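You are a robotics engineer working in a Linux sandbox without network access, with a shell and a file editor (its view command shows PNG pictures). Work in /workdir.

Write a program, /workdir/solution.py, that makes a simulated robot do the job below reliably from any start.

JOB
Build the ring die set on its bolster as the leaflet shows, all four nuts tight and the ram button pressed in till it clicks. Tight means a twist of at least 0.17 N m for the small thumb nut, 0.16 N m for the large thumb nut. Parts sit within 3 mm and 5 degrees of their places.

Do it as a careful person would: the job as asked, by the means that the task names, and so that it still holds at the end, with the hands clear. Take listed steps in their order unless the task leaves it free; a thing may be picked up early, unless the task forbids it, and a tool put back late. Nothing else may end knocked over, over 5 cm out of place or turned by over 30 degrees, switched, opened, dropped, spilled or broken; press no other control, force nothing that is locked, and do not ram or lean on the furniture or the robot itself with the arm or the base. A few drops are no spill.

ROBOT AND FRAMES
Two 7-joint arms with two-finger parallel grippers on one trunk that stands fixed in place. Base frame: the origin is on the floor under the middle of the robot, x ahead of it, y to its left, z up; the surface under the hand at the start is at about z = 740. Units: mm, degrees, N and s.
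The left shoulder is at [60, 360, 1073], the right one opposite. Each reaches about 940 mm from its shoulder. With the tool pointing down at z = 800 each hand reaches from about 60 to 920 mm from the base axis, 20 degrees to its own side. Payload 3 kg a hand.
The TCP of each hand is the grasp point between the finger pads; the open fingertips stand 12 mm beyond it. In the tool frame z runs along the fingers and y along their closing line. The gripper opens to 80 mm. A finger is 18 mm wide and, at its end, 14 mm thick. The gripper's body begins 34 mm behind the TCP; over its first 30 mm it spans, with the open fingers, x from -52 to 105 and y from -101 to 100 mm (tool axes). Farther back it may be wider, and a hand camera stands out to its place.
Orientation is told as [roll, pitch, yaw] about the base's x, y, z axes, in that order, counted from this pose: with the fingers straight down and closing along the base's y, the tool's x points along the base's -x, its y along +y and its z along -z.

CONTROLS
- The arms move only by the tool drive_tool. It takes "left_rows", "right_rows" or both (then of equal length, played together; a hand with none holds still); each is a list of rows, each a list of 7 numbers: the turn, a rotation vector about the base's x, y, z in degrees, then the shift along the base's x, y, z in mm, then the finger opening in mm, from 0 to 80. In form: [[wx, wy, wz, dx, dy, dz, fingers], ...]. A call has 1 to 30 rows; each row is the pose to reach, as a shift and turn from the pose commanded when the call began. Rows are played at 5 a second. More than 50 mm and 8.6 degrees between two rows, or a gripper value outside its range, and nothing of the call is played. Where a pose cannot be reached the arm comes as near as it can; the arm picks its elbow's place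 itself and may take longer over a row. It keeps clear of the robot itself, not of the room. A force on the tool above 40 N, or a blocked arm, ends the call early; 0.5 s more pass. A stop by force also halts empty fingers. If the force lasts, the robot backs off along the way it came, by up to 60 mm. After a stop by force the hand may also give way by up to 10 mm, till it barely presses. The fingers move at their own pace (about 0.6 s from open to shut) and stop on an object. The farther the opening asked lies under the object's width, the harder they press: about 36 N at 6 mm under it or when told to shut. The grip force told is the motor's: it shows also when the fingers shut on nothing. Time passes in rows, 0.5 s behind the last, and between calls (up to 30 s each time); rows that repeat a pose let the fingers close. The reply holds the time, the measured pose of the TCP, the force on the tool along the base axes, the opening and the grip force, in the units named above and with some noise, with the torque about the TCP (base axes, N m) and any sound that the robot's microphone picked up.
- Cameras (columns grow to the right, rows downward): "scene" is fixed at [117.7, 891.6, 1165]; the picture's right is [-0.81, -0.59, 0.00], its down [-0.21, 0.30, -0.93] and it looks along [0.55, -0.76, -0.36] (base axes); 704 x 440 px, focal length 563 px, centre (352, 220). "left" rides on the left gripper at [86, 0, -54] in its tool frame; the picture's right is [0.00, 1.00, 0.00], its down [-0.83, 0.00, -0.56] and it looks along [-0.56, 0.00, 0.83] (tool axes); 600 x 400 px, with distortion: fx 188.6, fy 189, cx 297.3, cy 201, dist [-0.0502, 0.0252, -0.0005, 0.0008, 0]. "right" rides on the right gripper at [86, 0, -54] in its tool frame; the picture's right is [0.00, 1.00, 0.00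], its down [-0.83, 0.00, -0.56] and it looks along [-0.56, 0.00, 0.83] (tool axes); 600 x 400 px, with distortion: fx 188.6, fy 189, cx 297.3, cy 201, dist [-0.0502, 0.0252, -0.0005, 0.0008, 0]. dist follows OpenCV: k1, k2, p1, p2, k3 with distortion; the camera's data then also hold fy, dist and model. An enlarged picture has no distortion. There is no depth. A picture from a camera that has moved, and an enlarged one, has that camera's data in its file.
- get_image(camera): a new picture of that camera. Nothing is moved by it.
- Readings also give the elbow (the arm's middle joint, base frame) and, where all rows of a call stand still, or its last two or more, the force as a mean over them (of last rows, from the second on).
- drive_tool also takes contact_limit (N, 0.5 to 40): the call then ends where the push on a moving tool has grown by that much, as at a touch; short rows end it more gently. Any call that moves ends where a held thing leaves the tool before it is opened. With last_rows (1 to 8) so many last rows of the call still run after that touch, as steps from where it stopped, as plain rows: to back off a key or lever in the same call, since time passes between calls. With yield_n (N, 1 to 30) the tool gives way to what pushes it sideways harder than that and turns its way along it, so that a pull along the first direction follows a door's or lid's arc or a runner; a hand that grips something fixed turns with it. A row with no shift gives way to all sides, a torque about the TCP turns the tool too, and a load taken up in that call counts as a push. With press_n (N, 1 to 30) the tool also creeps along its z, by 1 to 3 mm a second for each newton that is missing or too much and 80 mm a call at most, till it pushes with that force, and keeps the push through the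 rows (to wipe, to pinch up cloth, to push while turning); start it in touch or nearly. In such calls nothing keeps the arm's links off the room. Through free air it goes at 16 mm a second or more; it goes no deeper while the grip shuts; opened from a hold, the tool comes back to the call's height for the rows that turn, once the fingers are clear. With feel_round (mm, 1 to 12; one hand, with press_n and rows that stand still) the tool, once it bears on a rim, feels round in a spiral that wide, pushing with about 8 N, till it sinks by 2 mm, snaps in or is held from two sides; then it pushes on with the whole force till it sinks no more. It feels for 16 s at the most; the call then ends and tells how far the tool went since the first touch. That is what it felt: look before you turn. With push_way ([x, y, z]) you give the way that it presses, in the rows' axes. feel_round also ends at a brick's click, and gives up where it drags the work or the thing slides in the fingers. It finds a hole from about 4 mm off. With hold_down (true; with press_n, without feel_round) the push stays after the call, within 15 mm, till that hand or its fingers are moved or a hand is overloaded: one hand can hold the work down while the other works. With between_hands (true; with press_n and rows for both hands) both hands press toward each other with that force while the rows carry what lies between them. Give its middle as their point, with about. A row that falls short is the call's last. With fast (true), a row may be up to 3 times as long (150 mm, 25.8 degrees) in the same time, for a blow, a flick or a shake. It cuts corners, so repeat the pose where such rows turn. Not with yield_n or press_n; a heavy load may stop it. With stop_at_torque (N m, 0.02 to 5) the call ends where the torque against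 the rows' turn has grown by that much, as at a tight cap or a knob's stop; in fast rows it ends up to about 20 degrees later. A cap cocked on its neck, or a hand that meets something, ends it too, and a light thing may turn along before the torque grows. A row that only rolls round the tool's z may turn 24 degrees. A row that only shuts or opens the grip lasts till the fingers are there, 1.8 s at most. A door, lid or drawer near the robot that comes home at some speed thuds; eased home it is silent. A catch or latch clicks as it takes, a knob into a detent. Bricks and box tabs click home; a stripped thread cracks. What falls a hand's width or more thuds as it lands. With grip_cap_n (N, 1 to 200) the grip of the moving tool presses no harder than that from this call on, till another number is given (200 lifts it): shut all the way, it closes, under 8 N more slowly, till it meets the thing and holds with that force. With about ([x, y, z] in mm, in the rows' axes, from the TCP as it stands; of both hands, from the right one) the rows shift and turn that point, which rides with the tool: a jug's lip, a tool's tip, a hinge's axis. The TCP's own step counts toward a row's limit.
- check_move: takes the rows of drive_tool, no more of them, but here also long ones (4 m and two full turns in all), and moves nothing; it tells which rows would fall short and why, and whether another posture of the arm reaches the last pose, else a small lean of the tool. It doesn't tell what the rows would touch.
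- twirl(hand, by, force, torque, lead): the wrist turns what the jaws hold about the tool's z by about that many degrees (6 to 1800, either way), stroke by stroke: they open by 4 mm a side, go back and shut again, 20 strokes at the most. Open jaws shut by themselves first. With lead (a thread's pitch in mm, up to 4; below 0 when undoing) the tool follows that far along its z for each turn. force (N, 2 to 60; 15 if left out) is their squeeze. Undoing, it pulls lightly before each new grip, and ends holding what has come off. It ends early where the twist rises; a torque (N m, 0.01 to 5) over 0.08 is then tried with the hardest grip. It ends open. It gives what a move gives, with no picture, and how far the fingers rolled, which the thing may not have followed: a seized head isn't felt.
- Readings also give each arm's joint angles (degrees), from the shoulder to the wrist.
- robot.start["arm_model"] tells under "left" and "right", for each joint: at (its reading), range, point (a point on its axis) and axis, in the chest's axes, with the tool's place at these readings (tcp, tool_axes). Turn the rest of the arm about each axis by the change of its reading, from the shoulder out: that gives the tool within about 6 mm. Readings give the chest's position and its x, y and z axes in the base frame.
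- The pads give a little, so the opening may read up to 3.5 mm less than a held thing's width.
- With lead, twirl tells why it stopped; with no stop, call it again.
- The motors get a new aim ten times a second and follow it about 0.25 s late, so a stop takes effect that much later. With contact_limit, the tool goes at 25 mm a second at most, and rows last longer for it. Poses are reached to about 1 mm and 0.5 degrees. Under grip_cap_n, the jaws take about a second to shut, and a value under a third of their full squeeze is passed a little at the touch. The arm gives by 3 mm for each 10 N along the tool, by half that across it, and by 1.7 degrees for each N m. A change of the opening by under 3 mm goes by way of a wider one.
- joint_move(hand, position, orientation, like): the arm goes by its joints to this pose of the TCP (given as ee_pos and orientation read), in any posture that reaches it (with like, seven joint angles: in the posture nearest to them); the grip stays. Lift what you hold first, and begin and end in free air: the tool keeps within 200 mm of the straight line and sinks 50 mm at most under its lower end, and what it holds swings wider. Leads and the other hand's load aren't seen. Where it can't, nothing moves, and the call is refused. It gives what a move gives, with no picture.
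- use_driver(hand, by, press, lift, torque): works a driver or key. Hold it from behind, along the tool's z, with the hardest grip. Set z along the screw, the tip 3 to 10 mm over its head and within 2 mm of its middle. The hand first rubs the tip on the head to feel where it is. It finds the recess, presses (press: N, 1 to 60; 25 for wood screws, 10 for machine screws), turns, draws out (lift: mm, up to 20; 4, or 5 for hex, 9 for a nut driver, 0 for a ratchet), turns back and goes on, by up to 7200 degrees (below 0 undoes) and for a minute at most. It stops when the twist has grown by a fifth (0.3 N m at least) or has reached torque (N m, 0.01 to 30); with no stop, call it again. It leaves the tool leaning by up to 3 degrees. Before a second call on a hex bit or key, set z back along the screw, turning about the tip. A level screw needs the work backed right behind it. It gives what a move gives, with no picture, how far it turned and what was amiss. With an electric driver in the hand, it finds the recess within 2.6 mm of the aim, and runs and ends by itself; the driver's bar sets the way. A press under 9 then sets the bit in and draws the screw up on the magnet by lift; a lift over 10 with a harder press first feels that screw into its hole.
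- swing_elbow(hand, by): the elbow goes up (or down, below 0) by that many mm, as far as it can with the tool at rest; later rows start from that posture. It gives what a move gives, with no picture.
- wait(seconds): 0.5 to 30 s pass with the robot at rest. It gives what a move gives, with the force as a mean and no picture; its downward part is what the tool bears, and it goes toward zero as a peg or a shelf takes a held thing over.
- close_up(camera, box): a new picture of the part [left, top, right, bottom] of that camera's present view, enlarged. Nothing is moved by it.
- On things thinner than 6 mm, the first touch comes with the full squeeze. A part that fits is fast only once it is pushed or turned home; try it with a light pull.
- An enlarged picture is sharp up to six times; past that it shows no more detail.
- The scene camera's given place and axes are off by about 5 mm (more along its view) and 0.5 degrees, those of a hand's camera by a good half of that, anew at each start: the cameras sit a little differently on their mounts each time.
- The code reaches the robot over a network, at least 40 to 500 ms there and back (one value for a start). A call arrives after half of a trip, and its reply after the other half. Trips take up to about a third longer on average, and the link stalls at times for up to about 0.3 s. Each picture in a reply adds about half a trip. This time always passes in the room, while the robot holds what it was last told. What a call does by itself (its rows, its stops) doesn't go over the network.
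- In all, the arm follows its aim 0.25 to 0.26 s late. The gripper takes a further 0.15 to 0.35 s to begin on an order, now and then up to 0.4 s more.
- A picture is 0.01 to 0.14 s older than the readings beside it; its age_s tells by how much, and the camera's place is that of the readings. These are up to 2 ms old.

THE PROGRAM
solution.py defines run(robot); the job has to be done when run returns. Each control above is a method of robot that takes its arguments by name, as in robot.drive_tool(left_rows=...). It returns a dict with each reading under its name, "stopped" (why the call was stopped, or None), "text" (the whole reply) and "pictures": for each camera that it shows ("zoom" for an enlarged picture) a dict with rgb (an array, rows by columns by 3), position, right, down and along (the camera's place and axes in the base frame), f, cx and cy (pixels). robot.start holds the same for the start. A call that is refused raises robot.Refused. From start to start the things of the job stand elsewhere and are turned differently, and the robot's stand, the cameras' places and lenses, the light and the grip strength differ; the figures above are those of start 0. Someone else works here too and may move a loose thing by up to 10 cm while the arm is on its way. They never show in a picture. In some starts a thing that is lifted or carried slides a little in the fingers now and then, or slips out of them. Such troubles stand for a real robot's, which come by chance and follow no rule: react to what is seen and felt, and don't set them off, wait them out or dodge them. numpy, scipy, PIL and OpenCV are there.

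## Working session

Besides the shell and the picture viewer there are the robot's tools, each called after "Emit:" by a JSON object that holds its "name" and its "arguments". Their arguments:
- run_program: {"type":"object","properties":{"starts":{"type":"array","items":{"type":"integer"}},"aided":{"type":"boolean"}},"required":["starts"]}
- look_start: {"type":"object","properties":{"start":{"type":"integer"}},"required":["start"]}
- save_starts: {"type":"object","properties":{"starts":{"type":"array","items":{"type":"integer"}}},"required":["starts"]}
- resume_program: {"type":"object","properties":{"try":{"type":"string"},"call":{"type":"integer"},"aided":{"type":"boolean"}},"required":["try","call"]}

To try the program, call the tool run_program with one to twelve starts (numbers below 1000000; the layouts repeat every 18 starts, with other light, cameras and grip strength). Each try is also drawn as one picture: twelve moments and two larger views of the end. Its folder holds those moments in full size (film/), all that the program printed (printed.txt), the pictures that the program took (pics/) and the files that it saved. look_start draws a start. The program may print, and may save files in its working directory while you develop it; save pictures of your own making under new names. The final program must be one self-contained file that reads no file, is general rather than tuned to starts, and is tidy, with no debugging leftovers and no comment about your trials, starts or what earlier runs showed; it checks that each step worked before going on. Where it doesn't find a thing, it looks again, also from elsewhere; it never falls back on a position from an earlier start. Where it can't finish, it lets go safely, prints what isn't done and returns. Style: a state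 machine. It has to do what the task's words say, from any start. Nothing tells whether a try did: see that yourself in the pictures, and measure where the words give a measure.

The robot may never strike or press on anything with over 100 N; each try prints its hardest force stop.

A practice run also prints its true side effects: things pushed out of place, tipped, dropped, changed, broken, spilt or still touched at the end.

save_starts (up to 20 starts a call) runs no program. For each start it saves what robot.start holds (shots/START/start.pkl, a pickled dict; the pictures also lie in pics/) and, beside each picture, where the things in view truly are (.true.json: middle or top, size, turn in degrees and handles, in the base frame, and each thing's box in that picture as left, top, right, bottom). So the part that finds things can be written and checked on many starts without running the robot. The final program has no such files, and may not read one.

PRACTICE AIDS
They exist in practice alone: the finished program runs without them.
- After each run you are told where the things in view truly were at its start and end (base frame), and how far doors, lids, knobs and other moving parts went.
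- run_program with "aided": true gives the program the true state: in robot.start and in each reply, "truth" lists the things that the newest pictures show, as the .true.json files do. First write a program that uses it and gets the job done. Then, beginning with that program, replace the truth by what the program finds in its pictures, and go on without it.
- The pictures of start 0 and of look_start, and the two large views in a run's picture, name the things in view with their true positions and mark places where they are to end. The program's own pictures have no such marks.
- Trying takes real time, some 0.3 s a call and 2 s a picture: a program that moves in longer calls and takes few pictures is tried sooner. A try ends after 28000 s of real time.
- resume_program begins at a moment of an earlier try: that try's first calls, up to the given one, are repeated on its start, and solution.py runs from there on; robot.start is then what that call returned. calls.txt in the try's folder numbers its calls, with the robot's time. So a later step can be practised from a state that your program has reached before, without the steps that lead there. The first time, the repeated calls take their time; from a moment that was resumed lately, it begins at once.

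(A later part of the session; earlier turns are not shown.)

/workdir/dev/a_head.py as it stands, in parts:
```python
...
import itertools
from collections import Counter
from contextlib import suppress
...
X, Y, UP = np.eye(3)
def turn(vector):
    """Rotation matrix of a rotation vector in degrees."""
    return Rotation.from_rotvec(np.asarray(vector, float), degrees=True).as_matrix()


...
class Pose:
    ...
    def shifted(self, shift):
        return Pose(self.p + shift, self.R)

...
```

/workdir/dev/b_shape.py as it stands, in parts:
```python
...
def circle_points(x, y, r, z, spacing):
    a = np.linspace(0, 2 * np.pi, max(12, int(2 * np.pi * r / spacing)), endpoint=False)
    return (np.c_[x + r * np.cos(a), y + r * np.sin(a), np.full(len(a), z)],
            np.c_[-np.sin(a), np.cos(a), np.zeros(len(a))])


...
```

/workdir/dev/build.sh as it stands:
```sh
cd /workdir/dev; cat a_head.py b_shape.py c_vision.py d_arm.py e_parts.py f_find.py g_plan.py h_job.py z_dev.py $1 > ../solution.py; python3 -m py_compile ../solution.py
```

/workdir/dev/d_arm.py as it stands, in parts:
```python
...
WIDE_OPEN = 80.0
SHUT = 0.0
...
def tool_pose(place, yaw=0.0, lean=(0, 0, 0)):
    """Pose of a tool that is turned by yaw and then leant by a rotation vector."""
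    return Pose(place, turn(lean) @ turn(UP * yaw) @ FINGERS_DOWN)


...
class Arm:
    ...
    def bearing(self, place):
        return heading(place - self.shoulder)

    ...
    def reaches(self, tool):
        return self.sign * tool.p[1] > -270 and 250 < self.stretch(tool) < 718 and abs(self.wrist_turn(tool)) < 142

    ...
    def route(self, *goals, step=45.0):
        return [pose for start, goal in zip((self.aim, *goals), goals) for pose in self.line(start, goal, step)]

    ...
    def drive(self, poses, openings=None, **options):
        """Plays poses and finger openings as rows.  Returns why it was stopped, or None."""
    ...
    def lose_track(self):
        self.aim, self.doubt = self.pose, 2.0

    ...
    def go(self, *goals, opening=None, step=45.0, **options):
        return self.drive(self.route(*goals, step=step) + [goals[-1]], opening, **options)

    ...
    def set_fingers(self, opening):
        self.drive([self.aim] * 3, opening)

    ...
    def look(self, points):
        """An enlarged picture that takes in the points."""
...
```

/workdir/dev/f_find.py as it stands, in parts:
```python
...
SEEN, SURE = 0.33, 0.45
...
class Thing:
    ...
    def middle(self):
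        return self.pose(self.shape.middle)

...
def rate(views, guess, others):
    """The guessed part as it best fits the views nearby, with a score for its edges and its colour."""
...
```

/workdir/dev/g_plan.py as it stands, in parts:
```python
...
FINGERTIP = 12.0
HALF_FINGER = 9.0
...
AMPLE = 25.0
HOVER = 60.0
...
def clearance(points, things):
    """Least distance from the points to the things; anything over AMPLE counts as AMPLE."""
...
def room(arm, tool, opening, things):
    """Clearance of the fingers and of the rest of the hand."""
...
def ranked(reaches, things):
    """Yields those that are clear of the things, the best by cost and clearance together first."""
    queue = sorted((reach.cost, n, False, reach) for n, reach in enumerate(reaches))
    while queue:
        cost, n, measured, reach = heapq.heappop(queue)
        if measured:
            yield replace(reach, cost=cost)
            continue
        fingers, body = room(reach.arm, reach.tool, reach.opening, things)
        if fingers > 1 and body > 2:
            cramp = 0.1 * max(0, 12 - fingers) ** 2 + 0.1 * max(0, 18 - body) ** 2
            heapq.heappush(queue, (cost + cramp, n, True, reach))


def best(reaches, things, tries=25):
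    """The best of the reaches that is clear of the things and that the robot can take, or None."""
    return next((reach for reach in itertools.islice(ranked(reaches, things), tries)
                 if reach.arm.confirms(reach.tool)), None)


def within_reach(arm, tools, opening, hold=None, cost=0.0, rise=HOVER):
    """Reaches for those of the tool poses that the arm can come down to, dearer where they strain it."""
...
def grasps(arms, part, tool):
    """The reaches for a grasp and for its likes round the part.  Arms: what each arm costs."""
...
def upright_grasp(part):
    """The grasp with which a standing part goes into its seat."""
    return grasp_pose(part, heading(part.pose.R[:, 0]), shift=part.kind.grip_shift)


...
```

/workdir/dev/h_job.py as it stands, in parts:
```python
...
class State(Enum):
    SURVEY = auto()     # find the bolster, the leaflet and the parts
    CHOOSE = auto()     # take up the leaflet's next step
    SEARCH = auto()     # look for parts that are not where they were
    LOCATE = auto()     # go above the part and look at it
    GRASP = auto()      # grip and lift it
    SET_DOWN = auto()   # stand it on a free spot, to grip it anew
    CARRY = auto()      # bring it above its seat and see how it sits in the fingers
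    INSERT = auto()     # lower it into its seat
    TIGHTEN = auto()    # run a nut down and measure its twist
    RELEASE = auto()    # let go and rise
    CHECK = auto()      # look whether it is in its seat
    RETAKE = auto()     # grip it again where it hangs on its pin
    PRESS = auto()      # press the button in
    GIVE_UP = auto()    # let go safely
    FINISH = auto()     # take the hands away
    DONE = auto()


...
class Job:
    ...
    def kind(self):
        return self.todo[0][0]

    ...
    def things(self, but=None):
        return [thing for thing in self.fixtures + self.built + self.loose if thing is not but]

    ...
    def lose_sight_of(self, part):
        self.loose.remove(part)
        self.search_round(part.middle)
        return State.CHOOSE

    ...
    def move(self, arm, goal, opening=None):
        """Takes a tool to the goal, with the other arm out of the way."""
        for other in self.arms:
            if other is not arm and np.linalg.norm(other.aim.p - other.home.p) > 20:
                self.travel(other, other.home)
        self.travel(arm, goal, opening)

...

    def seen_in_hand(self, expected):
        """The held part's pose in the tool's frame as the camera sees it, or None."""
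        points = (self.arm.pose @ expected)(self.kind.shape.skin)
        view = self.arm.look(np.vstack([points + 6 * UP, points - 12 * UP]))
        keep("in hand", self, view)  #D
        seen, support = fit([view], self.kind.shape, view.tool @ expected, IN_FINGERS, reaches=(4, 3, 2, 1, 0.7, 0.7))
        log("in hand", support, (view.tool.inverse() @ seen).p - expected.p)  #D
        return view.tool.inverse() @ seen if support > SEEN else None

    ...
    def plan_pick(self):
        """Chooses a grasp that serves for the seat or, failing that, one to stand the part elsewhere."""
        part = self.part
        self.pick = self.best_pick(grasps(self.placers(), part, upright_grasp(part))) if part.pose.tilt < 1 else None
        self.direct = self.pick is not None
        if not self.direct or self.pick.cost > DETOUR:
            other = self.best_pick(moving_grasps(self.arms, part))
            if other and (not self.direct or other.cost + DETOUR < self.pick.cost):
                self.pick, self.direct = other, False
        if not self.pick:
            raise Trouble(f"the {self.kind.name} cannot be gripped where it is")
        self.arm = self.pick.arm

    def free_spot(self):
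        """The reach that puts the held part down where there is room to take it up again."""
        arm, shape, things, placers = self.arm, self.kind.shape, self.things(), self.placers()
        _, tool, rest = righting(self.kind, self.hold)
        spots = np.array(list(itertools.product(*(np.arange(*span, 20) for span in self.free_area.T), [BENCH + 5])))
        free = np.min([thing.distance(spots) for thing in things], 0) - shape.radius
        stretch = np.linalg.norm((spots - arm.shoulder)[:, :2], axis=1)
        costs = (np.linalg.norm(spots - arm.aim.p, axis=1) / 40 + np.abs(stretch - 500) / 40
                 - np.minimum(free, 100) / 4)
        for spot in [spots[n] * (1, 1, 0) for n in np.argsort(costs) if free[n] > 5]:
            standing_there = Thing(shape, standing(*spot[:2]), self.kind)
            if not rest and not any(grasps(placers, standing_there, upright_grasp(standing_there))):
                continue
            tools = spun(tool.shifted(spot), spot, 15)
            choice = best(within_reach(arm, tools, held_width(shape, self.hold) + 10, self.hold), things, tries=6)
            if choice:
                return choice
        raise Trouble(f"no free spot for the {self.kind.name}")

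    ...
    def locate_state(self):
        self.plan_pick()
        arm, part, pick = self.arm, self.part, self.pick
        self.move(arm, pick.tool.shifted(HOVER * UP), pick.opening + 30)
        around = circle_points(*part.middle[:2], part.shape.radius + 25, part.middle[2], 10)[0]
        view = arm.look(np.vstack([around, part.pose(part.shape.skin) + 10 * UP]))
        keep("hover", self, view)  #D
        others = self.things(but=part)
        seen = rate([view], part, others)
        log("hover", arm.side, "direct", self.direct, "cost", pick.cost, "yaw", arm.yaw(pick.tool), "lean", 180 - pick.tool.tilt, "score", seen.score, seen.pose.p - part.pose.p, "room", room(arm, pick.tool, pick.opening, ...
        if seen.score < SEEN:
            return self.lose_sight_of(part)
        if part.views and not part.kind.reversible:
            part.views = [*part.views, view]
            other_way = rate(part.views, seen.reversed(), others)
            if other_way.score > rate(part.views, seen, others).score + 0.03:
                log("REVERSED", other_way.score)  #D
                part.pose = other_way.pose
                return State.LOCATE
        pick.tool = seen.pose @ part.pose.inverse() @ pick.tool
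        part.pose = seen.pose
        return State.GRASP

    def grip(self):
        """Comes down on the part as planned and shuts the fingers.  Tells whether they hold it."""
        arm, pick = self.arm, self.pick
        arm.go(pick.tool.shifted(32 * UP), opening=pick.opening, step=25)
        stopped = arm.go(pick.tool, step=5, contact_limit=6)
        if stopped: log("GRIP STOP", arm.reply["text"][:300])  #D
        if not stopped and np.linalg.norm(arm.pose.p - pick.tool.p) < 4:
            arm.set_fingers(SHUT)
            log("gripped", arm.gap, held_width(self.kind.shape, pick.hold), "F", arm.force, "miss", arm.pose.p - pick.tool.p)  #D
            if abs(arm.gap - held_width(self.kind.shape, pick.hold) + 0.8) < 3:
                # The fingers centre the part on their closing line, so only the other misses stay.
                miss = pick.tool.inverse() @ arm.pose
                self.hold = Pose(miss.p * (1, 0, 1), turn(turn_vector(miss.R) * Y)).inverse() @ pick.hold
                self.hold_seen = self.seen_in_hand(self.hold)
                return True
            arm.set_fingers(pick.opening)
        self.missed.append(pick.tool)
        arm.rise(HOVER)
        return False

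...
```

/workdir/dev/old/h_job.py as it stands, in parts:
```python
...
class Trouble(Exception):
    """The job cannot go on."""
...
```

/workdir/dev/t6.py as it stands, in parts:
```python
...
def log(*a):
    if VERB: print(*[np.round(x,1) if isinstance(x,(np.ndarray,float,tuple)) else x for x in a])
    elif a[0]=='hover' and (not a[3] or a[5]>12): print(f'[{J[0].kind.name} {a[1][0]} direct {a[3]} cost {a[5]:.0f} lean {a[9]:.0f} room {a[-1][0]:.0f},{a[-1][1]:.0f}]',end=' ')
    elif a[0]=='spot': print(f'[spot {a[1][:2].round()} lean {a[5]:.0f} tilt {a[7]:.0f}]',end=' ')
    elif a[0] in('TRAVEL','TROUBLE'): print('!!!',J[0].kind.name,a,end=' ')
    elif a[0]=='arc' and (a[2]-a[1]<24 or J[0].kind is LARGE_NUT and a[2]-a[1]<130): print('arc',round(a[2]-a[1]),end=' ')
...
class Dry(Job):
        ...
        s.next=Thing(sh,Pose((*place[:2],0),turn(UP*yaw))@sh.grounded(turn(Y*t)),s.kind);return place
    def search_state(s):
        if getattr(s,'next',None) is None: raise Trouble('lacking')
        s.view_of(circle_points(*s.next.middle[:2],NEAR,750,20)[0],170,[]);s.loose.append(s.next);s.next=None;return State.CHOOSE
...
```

```bash
cd /workdir/dev; python3 - <<'E'
s=open('g_plan.py').read()
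s=s.replace('''    """Yields those that are clear of the things, the best by cost and clearance together first."""''','''    """Yields those that are clear of the things, as is the way up, the best by cost and clearance first."""''')
s=s.replace('''        fingers, body = room(reach.arm, reach.tool, reach.opening, things)
        if fingers > 1 and body > 2:
            cramp =''','''        fingers = body = AMPLE
        for rise in (0, 40, 80):
            fingers, body = np.minimum((fingers, body), room(reach.arm, reach.tool.shifted(rise * UP), reach.opening, things))
            if fingers < 1 or body < 2:
                break
        else:
            cramp =''')
s+='''

def pressing_poses(arm, place, lean):
    """Tool poses, leaning away from the shoulder, in which the shut fingertips touch a place from above."""
    tips = [(x, y, FINGERTIP) for x in (-HALF_FINGER, HALF_FINGER) for y in (-14, 14)]
    for yaw in arm.bearing(place) + np.arange(0, 360, 15):
        tool = tool_pose((0, 0, 0), yaw, turn(UP * arm.bearing(place)) @ Y * -lean)
        corners = tool(tips)
        yield tool.shifted(place - corners[corners[:, 2] < corners[:, 2].min() + 0.5].mean(0))


def slide_path(press, part, arms, things):
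    """Shifts that lead a flat part over the bench, clear of the things, to where it is easy to grip, or None."""
    paths, visited = deque([[np.zeros(3)]]), {(0, 0, 0)}
    while paths and len(paths[0]) < 20:
        path = paths.popleft()
        there = replace(part, pose=part.pose.shifted(path[-1]))
        pick = next(ranked(grasps(dict.fromkeys(arms, 0), there, upright_grasp(there)), things), None)
        if pick and pick.cost < 8:
            return path
        for step in sorted(itertools.product((0, -15, 15), (0, -15, 15), [0]), key=np.linalg.norm):
            shift = path[-1] + step
            if tuple(shift) not in visited:
                visited.add(tuple(shift))
                tool = press.tool.shifted(shift)
                if (clearance(part.pose(part.shape.skin) + shift, things) > 5 and press.arm.reaches(tool)
                        and min(room(press.arm, tool, SHUT, things)) > 3):
                    paths.append(path + [shift])
    return None
'''
open('g_plan.py','w').write(s)
s=open('a_head.py').read()
s=s.replace("import Counter","import Counter, deque")
open('a_head.py','w').write(s)
s=open('h_job.py').read()
s=s.replace('''    GRASP = auto() ''','''    SLIDE = auto()      # draw a flat part out of a place where it cannot be gripped
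    GRASP = auto() ''')
s=s.replace('''        if not self.pick:
            raise Trouble(f"the {self.kind.name} cannot be gripped where it is")
        self.arm = self.pick.arm
''','')
s=s.replace('''        self.plan_pick()
        arm, part, pick = self.arm, self.part, self.pick
''','''        self.plan_pick()
        if not self.pick:
            return State.SLIDE
        part, pick = self.part, self.pick
        arm = self.arm = pick.arm
''')
s=s.replace('''    def grip(self):''','''    def slide_state(self):
        part, others = self.part, self.things(but=self.part)
        top = part.pose(UP * part.shape.height)
        flat = part.pose.tilt < 1 and part.shape.height < 0.7 * part.shape.radius
        press = flat and best((reach for arm in self.arms for lean in (0, 15, 25, 35) for reach in within_reach(
            arm, pressing_poses(arm, top, lean), SHUT, cost=0.2 * lean)), others)
        path = press and slide_path(press, part, self.arms, others)
        if not path:
            raise Trouble(f"the {self.kind.name} cannot be gripped where it is")
        arm = self.arm = press.arm
        log("slide path", arm.side, 180 - press.tool.tilt, press.cost, len(path), path[-1])  #D
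        self.move(arm, press.tool.shifted(HOVER * UP), WIDE_OPEN / 2)
        if rate([self.look_at(part)], part, others).score < SEEN:
            return self.lose_sight_of(part)
        arm.set_fingers(SHUT)
        arm.go(press.tool.shifted(12 * UP), step=15)
        arm.go(press.tool.shifted(-4 * UP), step=4, contact_limit=4)
        arm.drive([arm.aim] * 5 + arm.route(*map(arm.aim.shifted, path), step=8), press_n=8, push_way=[0, 0, -1])
        arm.lose_track()
        log("slid", arm.pose.p - press.tool.p, arm.force, arm.reply["stopped"])  #D
        arm.rise(HOVER, step=10)
        part.pose = part.pose.shifted(path[-1])
        return self.lose_sight_of(part)

    def grip(self):''')
s=s.replace('''        around = circle_points(*part.middle[:2], part.shape.radius + 25, part.middle[2], 10)[0]
        view = arm.look(np.vstack([around, part.pose(part.shape.skin) + 10 * UP]))
''','''        view = self.look_at(part)
''')
s=s.replace('''    def seen_in_hand(self, expected):''','''    def look_at(self, part):
        around = circle_points(*part.middle[:2], part.shape.radius + 25, part.middle[2], 10)[0]
        return self.arm.look(np.vstack([around, part.pose(part.shape.skin) + 10 * UP]))

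    def seen_in_hand(self, expected):''')
s=s.replace("np.abs(stretch - 500) / 40","(np.abs(stretch - 500) / 60) ** 2")
open('h_job.py','w').write(s)
s=open('t6.py').read()
s=s.replace("    def search_state(s):","    def lose_sight_of(s,p):\n        s.next=p;return Job.lose_sight_of(s,p)\n    def search_state(s):").replace("    elif a[0] in('TRAVEL'","    elif a[0]=='slide path': print(a,end=' ')\n    elif a[0] in('TRAVEL'")
open('t6.py','w').write(s)
E
(timeout 560 ./r t6.py 5 6 4 13 > /tmp/o1 2>&1 &  timeout 560 ./r t6.py 11 12 7 > /tmp/o2 2>&1; wait); cat /tmp/o1 /tmp/o2 | cut -c1-1200
```

```text
L 5 ('slide path', 'left', np.float64(24.99999999999997), np.float64(5.195470061816232), 3, array([-30.,  15.,   0.])) | left 0 calls 325 t 909 cpu 54
L 6 !!! pressure pad ('TROUBLE', <State.SLIDE: 5>, Trouble('the pressure pad cannot be gripped where it is')) | left 18 calls 16 t 35 cpu 5
L 4 [stop collar r direct True cost 19 lean 0 room 2,10] | left 0 calls 320 t 891 cpu 67
L 13 [core rod r direct False cost 5 lean 30 room 25,25] [spot [ 581. -158.] lean 30 tilt 0] [die spring r direct False cost 2 lean 15 room 25,25] [spot [521. -58.] lean 15 tilt 0] [stop collar r direct False cost 14 lean 30 room 25,13] [spot [ 541. -118.] lean 30 tilt 0] [upper punch r direct False cost 0 lean 0 room 25,25] [spot [ 581. -238.] lean 0 tilt 0] [ram button r direct False cost 9 lean 0 room 3,25] [spot [ 581. -238.] lean 0 tilt 0] | left 0 calls 376 t 1039 cpu 83
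L 11 ('slide path', 'left', np.float64(0.0), np.float64(0.36457134363751), 10, array([ -45., -135.,    0.])) [guide bush r direct False cost 5 lean 25 room 25,18] [spot [ 592. -382.] lean 25 tilt 0] [large thumb nut l direct False cost 17 lean 25 room 16,10] [spot [612. 338.] lean 25 tilt 0] | left 0 calls 347 t 966 cpu 63
L 12 [clamp strap l direct False cost 3 lean 15 room 25,17] [spot [371.  81.] lean 15 tilt 0] [guide bush r direct False cost 1 lean 0 room 15,20] [spot [ 491. -119.] lean 0 tilt 0] [large thumb nut l direct False cost 4 lean 25 room 11,17] [spot [571. 401.] lean 25 tilt 0] | left 0 calls 354 t 976 cpu 67
L 7 [ring die l direct True cost 20 lean 0 room 11,6] [top plate l direct False cost 4 lean 20 room 25,23] [spot [593. 422.] lean 20 tilt 0] | left 0 calls 325 t 901 cpu 77
```

```bash
cd /workdir; ls; ls dev; wc -l dev/*.py; cat dev/build.sh; cat dev/r
```

```text
__pycache__
dev
lay.py
mont.py
pics
runs
shots
solution.py
start0
a_head.py
b_shape.py
bol.pkl
build.sh
c_vision.py
cal0.pkl
d_arm.py
e_parts.py
f_find.py
g_plan.py
h_job.py
kv.py
lay0.pkl
lay1.pkl
lay10.pkl
lay11.pkl
lay12.pkl
lay13.pkl
lay14.pkl
lay15.pkl
lay16.pkl
lay17.pkl
lay2.pkl
lay3.pkl
lay4.pkl
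lay5.pkl
lay6.pkl
lay7.pkl
lay8.pkl
lay9.pkl
layout0.pkl
layout1.pkl
layout10.pkl
layout11.pkl
layout12.pkl
layout13.pkl
layout14.pkl
layout15.pkl
layout16.pkl
layout17.pkl
layout2.pkl
layout3.pkl
layout4.pkl
layout5.pkl
layout6.pkl
layout7.pkl
layout8.pkl
layout9.pkl
lib.py
m1.py
m2.py
m3.py
m4.py
m5.py
meas.py
old
r
sol_013.txt
t1.py
t2.py
t3.py
t4.py
t5.py
t6.py
t_bol.py
tri.py
x_collect.py
z_dev.py
    83 dev/a_head.py
   148 dev/b_shape.py
   209 dev/c_vision.py
   197 dev/d_arm.py
    77 dev/e_parts.py
   165 dev/f_find.py
   227 dev/g_plan.py
   604 dev/h_job.py
    13 dev/kv.py
    31 dev/lib.py
    16 dev/m1.py
    28 dev/m2.py
    39 dev/m3.py
    37 dev/m4.py
    20 dev/m5.py
    82 dev/meas.py
    14 dev/t1.py
    14 dev/t2.py
    25 dev/t3.py
    16 dev/t4.py
    12 dev/t5.py
    72 dev/t6.py
    29 dev/t_bol.py
    20 dev/tri.py
    34 dev/x_collect.py
    26 dev/z_dev.py
  2238 total
cd /workdir/dev; cat a_head.py b_shape.py c_vision.py d_arm.py e_parts.py f_find.py g_plan.py h_job.py z_dev.py $1 > ../solution.py; python3 -m py_compile ../solution.py
#!/bin/sh
# run a scratch script with dev on the path
cd /workdir/dev; OMP_NUM_THREADS=1 PYTHONPATH=$PYTHONPATH:/workdir/dev exec python3 -u "$@"
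```

```bash
cd /workdir/dev; cat a_head.py b_shape.py
```

```text
"""Builds the ring die set on its bolster, in the order of the leaflet.

Lengths are in mm, angles in degrees, places in the robot's base frame.  Heights
called "level" count from the bench top.
"""
import heapq
import itertools
from collections import Counter, deque
from contextlib import suppress
from dataclasses import dataclass, replace
from enum import Enum, auto
from functools import cached_property

import cv2
import numpy as np
from scipy import fft, ndimage
from scipy.spatial.transform import Rotation

BENCH = 740.0
WORK_AREA = (260, -680), (1060, 780)
X, Y, UP = np.eye(3)


def turn(vector):
    """Rotation matrix of a rotation vector in degrees."""
    return Rotation.from_rotvec(np.asarray(vector, float), degrees=True).as_matrix()


def turn_vector(matrix):
    return Rotation.from_matrix(matrix).as_rotvec(degrees=True)


def unit(vector):
    return vector / max(np.linalg.norm(vector), 1e-9)


def heading(vector):
    return np.degrees(np.arctan2(vector[1], vector[0]))


def angle_between(a, b):
    return np.degrees(np.arccos(np.clip(unit(a) @ unit(b), -1, 1)))


class Pose:
    """A rigid placement: axes R (as columns) and origin p."""

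    def __init__(self, p=(0, 0, 0), R=np.eye(3)):
        self.p, self.R = np.array(p, float), np.array(R, float)

    def __call__(self, points):
        return np.asarray(points, float) @ self.R.T + self.p

    def __matmul__(self, other):
        return Pose(self(other.p), self.R @ other.R)

    def inverse(self):
        return Pose(-self.R.T @ self.p, self.R.T)

    def shifted(self, shift):
        return Pose(self.p + shift, self.R)

    def turned(self, vector, about):
        R = turn(vector)
        return Pose(about + R @ (self.p - about), R @ self.R)

    @property
    def axis(self):
        return self.R[:, 2]

    @property
    def tilt(self):
        return angle_between(self.axis, UP)

    @property
    def level(self):
        return self.p[2] - BENCH


def standing(x, y, level=0.0, yaw=0.0):
    return Pose((x, y, BENCH + level), turn(UP * yaw))


# ---------------------------------------------------------------- shapes

class Shape:
    """Upright cylinders (x, y, r, z0, z1), boxes (x, y, hx, hy, z0, z1) and rims of holes (x, y, r, z)."""

    def __init__(self, cylinders=(), boxes=(), rims=()):
        self.cylinders, self.boxes, self.rims = list(cylinders), list(boxes), list(rims)
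        blocks = np.array([(x, y, r, r, z0, z1) for x, y, r, z0, z1 in self.cylinders] + self.boxes, float)
        self.bounds = np.array([np.c_[blocks[:, :2] - blocks[:, 2:4], blocks[:, 4]].min(0),
                                np.c_[blocks[:, :2] + blocks[:, 2:4], blocks[:, 5]].max(0)])
        self.height = self.bounds[1, 2]
        self.radius = max([np.hypot(x, y) + r for x, y, r, *_ in self.cylinders]
                          + [np.hypot(abs(x) + hx, abs(y) + hy) for x, y, hx, hy, *_ in self.boxes])

    def sharp_edges(self, spacing):
        """Points and tangents of the edges that do not depend on the viewpoint."""
        circles = self.rims + [(x, y, r, z) for x, y, r, *ends in self.cylinders for z in ends]
        pieces = [circle_points(*c, spacing) for c in circles]
        for x, y, hx, hy, *ends in self.boxes:
            corners = [(x + hx, y + hy), (x - hx, y + hy), (x - hx, y - hy), (x + hx, y - hy)]
            pieces += [line_points((*corners[i - 1], z), (*corners[i], z), spacing)
                       for i in range(4) for z in ends]
        return [np.vstack(column) for column in zip(*pieces)]

    def edges(self, eye, spacing):
        """Points and tangents of all edges and outlines that can be seen from eye."""
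        pieces = [self.sharp_edges(spacing)]
        for x, y, r, z0, z1 in self.cylinders:
            offset = eye[:2] - (x, y)
            if np.linalg.norm(offset) > r:
                spread = np.arccos(r / np.linalg.norm(offset))
                for a in np.radians(heading(offset)) + np.array([spread, -spread]):
                    foot = (x + r * np.cos(a), y + r * np.sin(a))
                    pieces.append(line_points((*foot, z0), (*foot, z1), spacing))
        points, tangents = (np.vstack(column) for column in zip(*pieces))
        seen = ~self.hides(eye, points)
        return points[seen], tangents[seen]

    def hides(self, eye, points, grow=-0.15):
        """Which of the points lie behind this shape as seen from eye."""
        ray = eye - points
        ray[np.abs(ray) < 1e-9] = 1e-9

        def slab(axis, low, high):
            a, b = ((bound - points[:, axis]) / ray[:, axis] for bound in (low - grow, high + grow))
            return np.minimum(a, b), np.maximum(a, b)

        def crosses(*spans):
            enter, leave = zip(*spans)
            return np.maximum(np.max(enter, 0), 0) < np.minimum(np.min(leave, 0), 1)

        hidden = np.zeros(len(points), bool)
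        for x, y, r, z0, z1 in self.cylinders:
            q = points[:, :2] - (x, y)
            a, b = (ray[:, :2] ** 2).sum(1), (q * ray[:, :2]).sum(1)
            root = np.sqrt(np.maximum(b * b - a * ((q * q).sum(1) - (r + grow) ** 2), 0))
            hidden |= crosses(((-b - root) / a, (-b + root) / a), slab(2, z0, z1))
        for x, y, hx, hy, z0, z1 in self.boxes:
            hidden |= crosses(slab(0, x - hx, x + hx), slab(1, y - hy, y + hy), slab(2, z0, z1))
        return hidden

    def surface(self, spacing):
        """Points spread over the outside of the shape, its edges and corners included."""
        def steps(low, high):
            return np.linspace(low, high, int(np.ceil((high - low) / spacing)) + 1)

        pieces = []
        for x, y, r, z0, z1 in self.cylinders:
            rings = [(r, z) for z in steps(z0, z1)] + [(q, z) for q in steps(0, r)[:-1] for z in (z0, z1)]
            pieces += [circle_points(x, y, *ring, spacing)[0] for ring in rings]
        for x, y, hx, hy, z0, z1 in self.boxes:
            block = np.stack(np.meshgrid(steps(x - hx, x + hx), steps(y - hy, y + hy), steps(z0, z1)), -1)
            shell = np.ones(block.shape[:3], bool)
            shell[1:-1, 1:-1, 1:-1] = False
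            pieces.append(block[shell])
        points = np.vstack(pieces)
        outside = self.distance(points) > -0.01
        for x, y, r, _ in self.rims:
            outside &= np.hypot(points[:, 0] - x, points[:, 1] - y) >= r
        return points[outside]

    @cached_property
    def skin(self):
        return self.surface(4)

    @cached_property
    def core(self):
        """Points well inside the material."""
        across = np.arange(-self.radius, self.radius, max(2, self.radius / 15))
        points = np.stack(np.meshgrid(across, across, np.arange(2, self.height + 2, 2.5)), -1).reshape(-1, 3)
        inside = self.distance(points) < -1.5
        for x, y, r, _ in self.rims:
            inside &= np.hypot(points[:, 0] - x, points[:, 1] - y) > r + 1
        return points[inside]

    @cached_property
    def middle(self):
        """The centre of mass."""
        if self.boxes:
            return UP * self.boxes[0][5] / 2
        bore = self.rims[0][2] if self.rims else 0
        _, _, r, z0, z1 = np.transpose(self.cylinders)
        return UP * np.average((z0 + z1) / 2, weights=(r ** 2 - bore ** 2) * (z1 - z0))

    @cached_property
    def settles(self):
        """For each whole degree of tilt, the tilt at which the shape comes to rest when it is let go."""
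        if self.boxes:
            return np.where(np.arange(181) < 90, 0, 180)
        tilts = np.radians(np.arange(181))
        heights = np.max([r * np.sin(tilts) + (self.middle[2] - z) * np.cos(tilts)
                          for _, _, r, *ends in self.cylinders for z in ends], axis=0)
        downhill = np.array([max(0, t - 1) + np.argmin(heights[max(0, t - 1):t + 2]) for t in range(181)])
        for _ in range(8):
            downhill = downhill[downhill]
        return downhill

    def grounded(self, axes):
        """The pose with these axes in which the shape touches the bench with its middle over the origin."""
        return Pose(np.r_[-(axes @ self.middle)[:2], BENCH - (self.skin @ axes[2]).min()], axes)

    def distance(self, points):
        """Distance of each point from the shape, below zero inside."""
        nearest = np.full(len(points), np.inf)
        px, py, pz = points.T
        gaps = [(np.hypot(px - x, py - y) - r, np.maximum(z0 - pz, pz - z1))
                for x, y, r, z0, z1 in self.cylinders]
        gaps += [(np.abs(px - x) - hx, np.abs(py - y) - hy, np.maximum(z0 - pz, pz - z1))
                 for x, y, hx, hy, z0, z1 in self.boxes]
        for gap in map(np.array, gaps):
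            outside = np.sqrt((np.maximum(gap, 0) ** 2).sum(0))
            nearest = np.minimum(nearest, outside + np.minimum(gap.max(0), 0))
        return nearest


def circle_points(x, y, r, z, spacing):
    a = np.linspace(0, 2 * np.pi, max(12, int(2 * np.pi * r / spacing)), endpoint=False)
    return (np.c_[x + r * np.cos(a), y + r * np.sin(a), np.full(len(a), z)],
            np.c_[-np.sin(a), np.cos(a), np.zeros(len(a))])


def line_points(start, end, spacing):
    start, end = np.array(start, float), np.array(end, float)
    count = max(1, int(np.linalg.norm(end - start) / spacing))
    share = (np.arange(count)[:, None] + 0.5) / count
    return start + share * (end - start), np.tile(unit(end - start), (count, 1))
```

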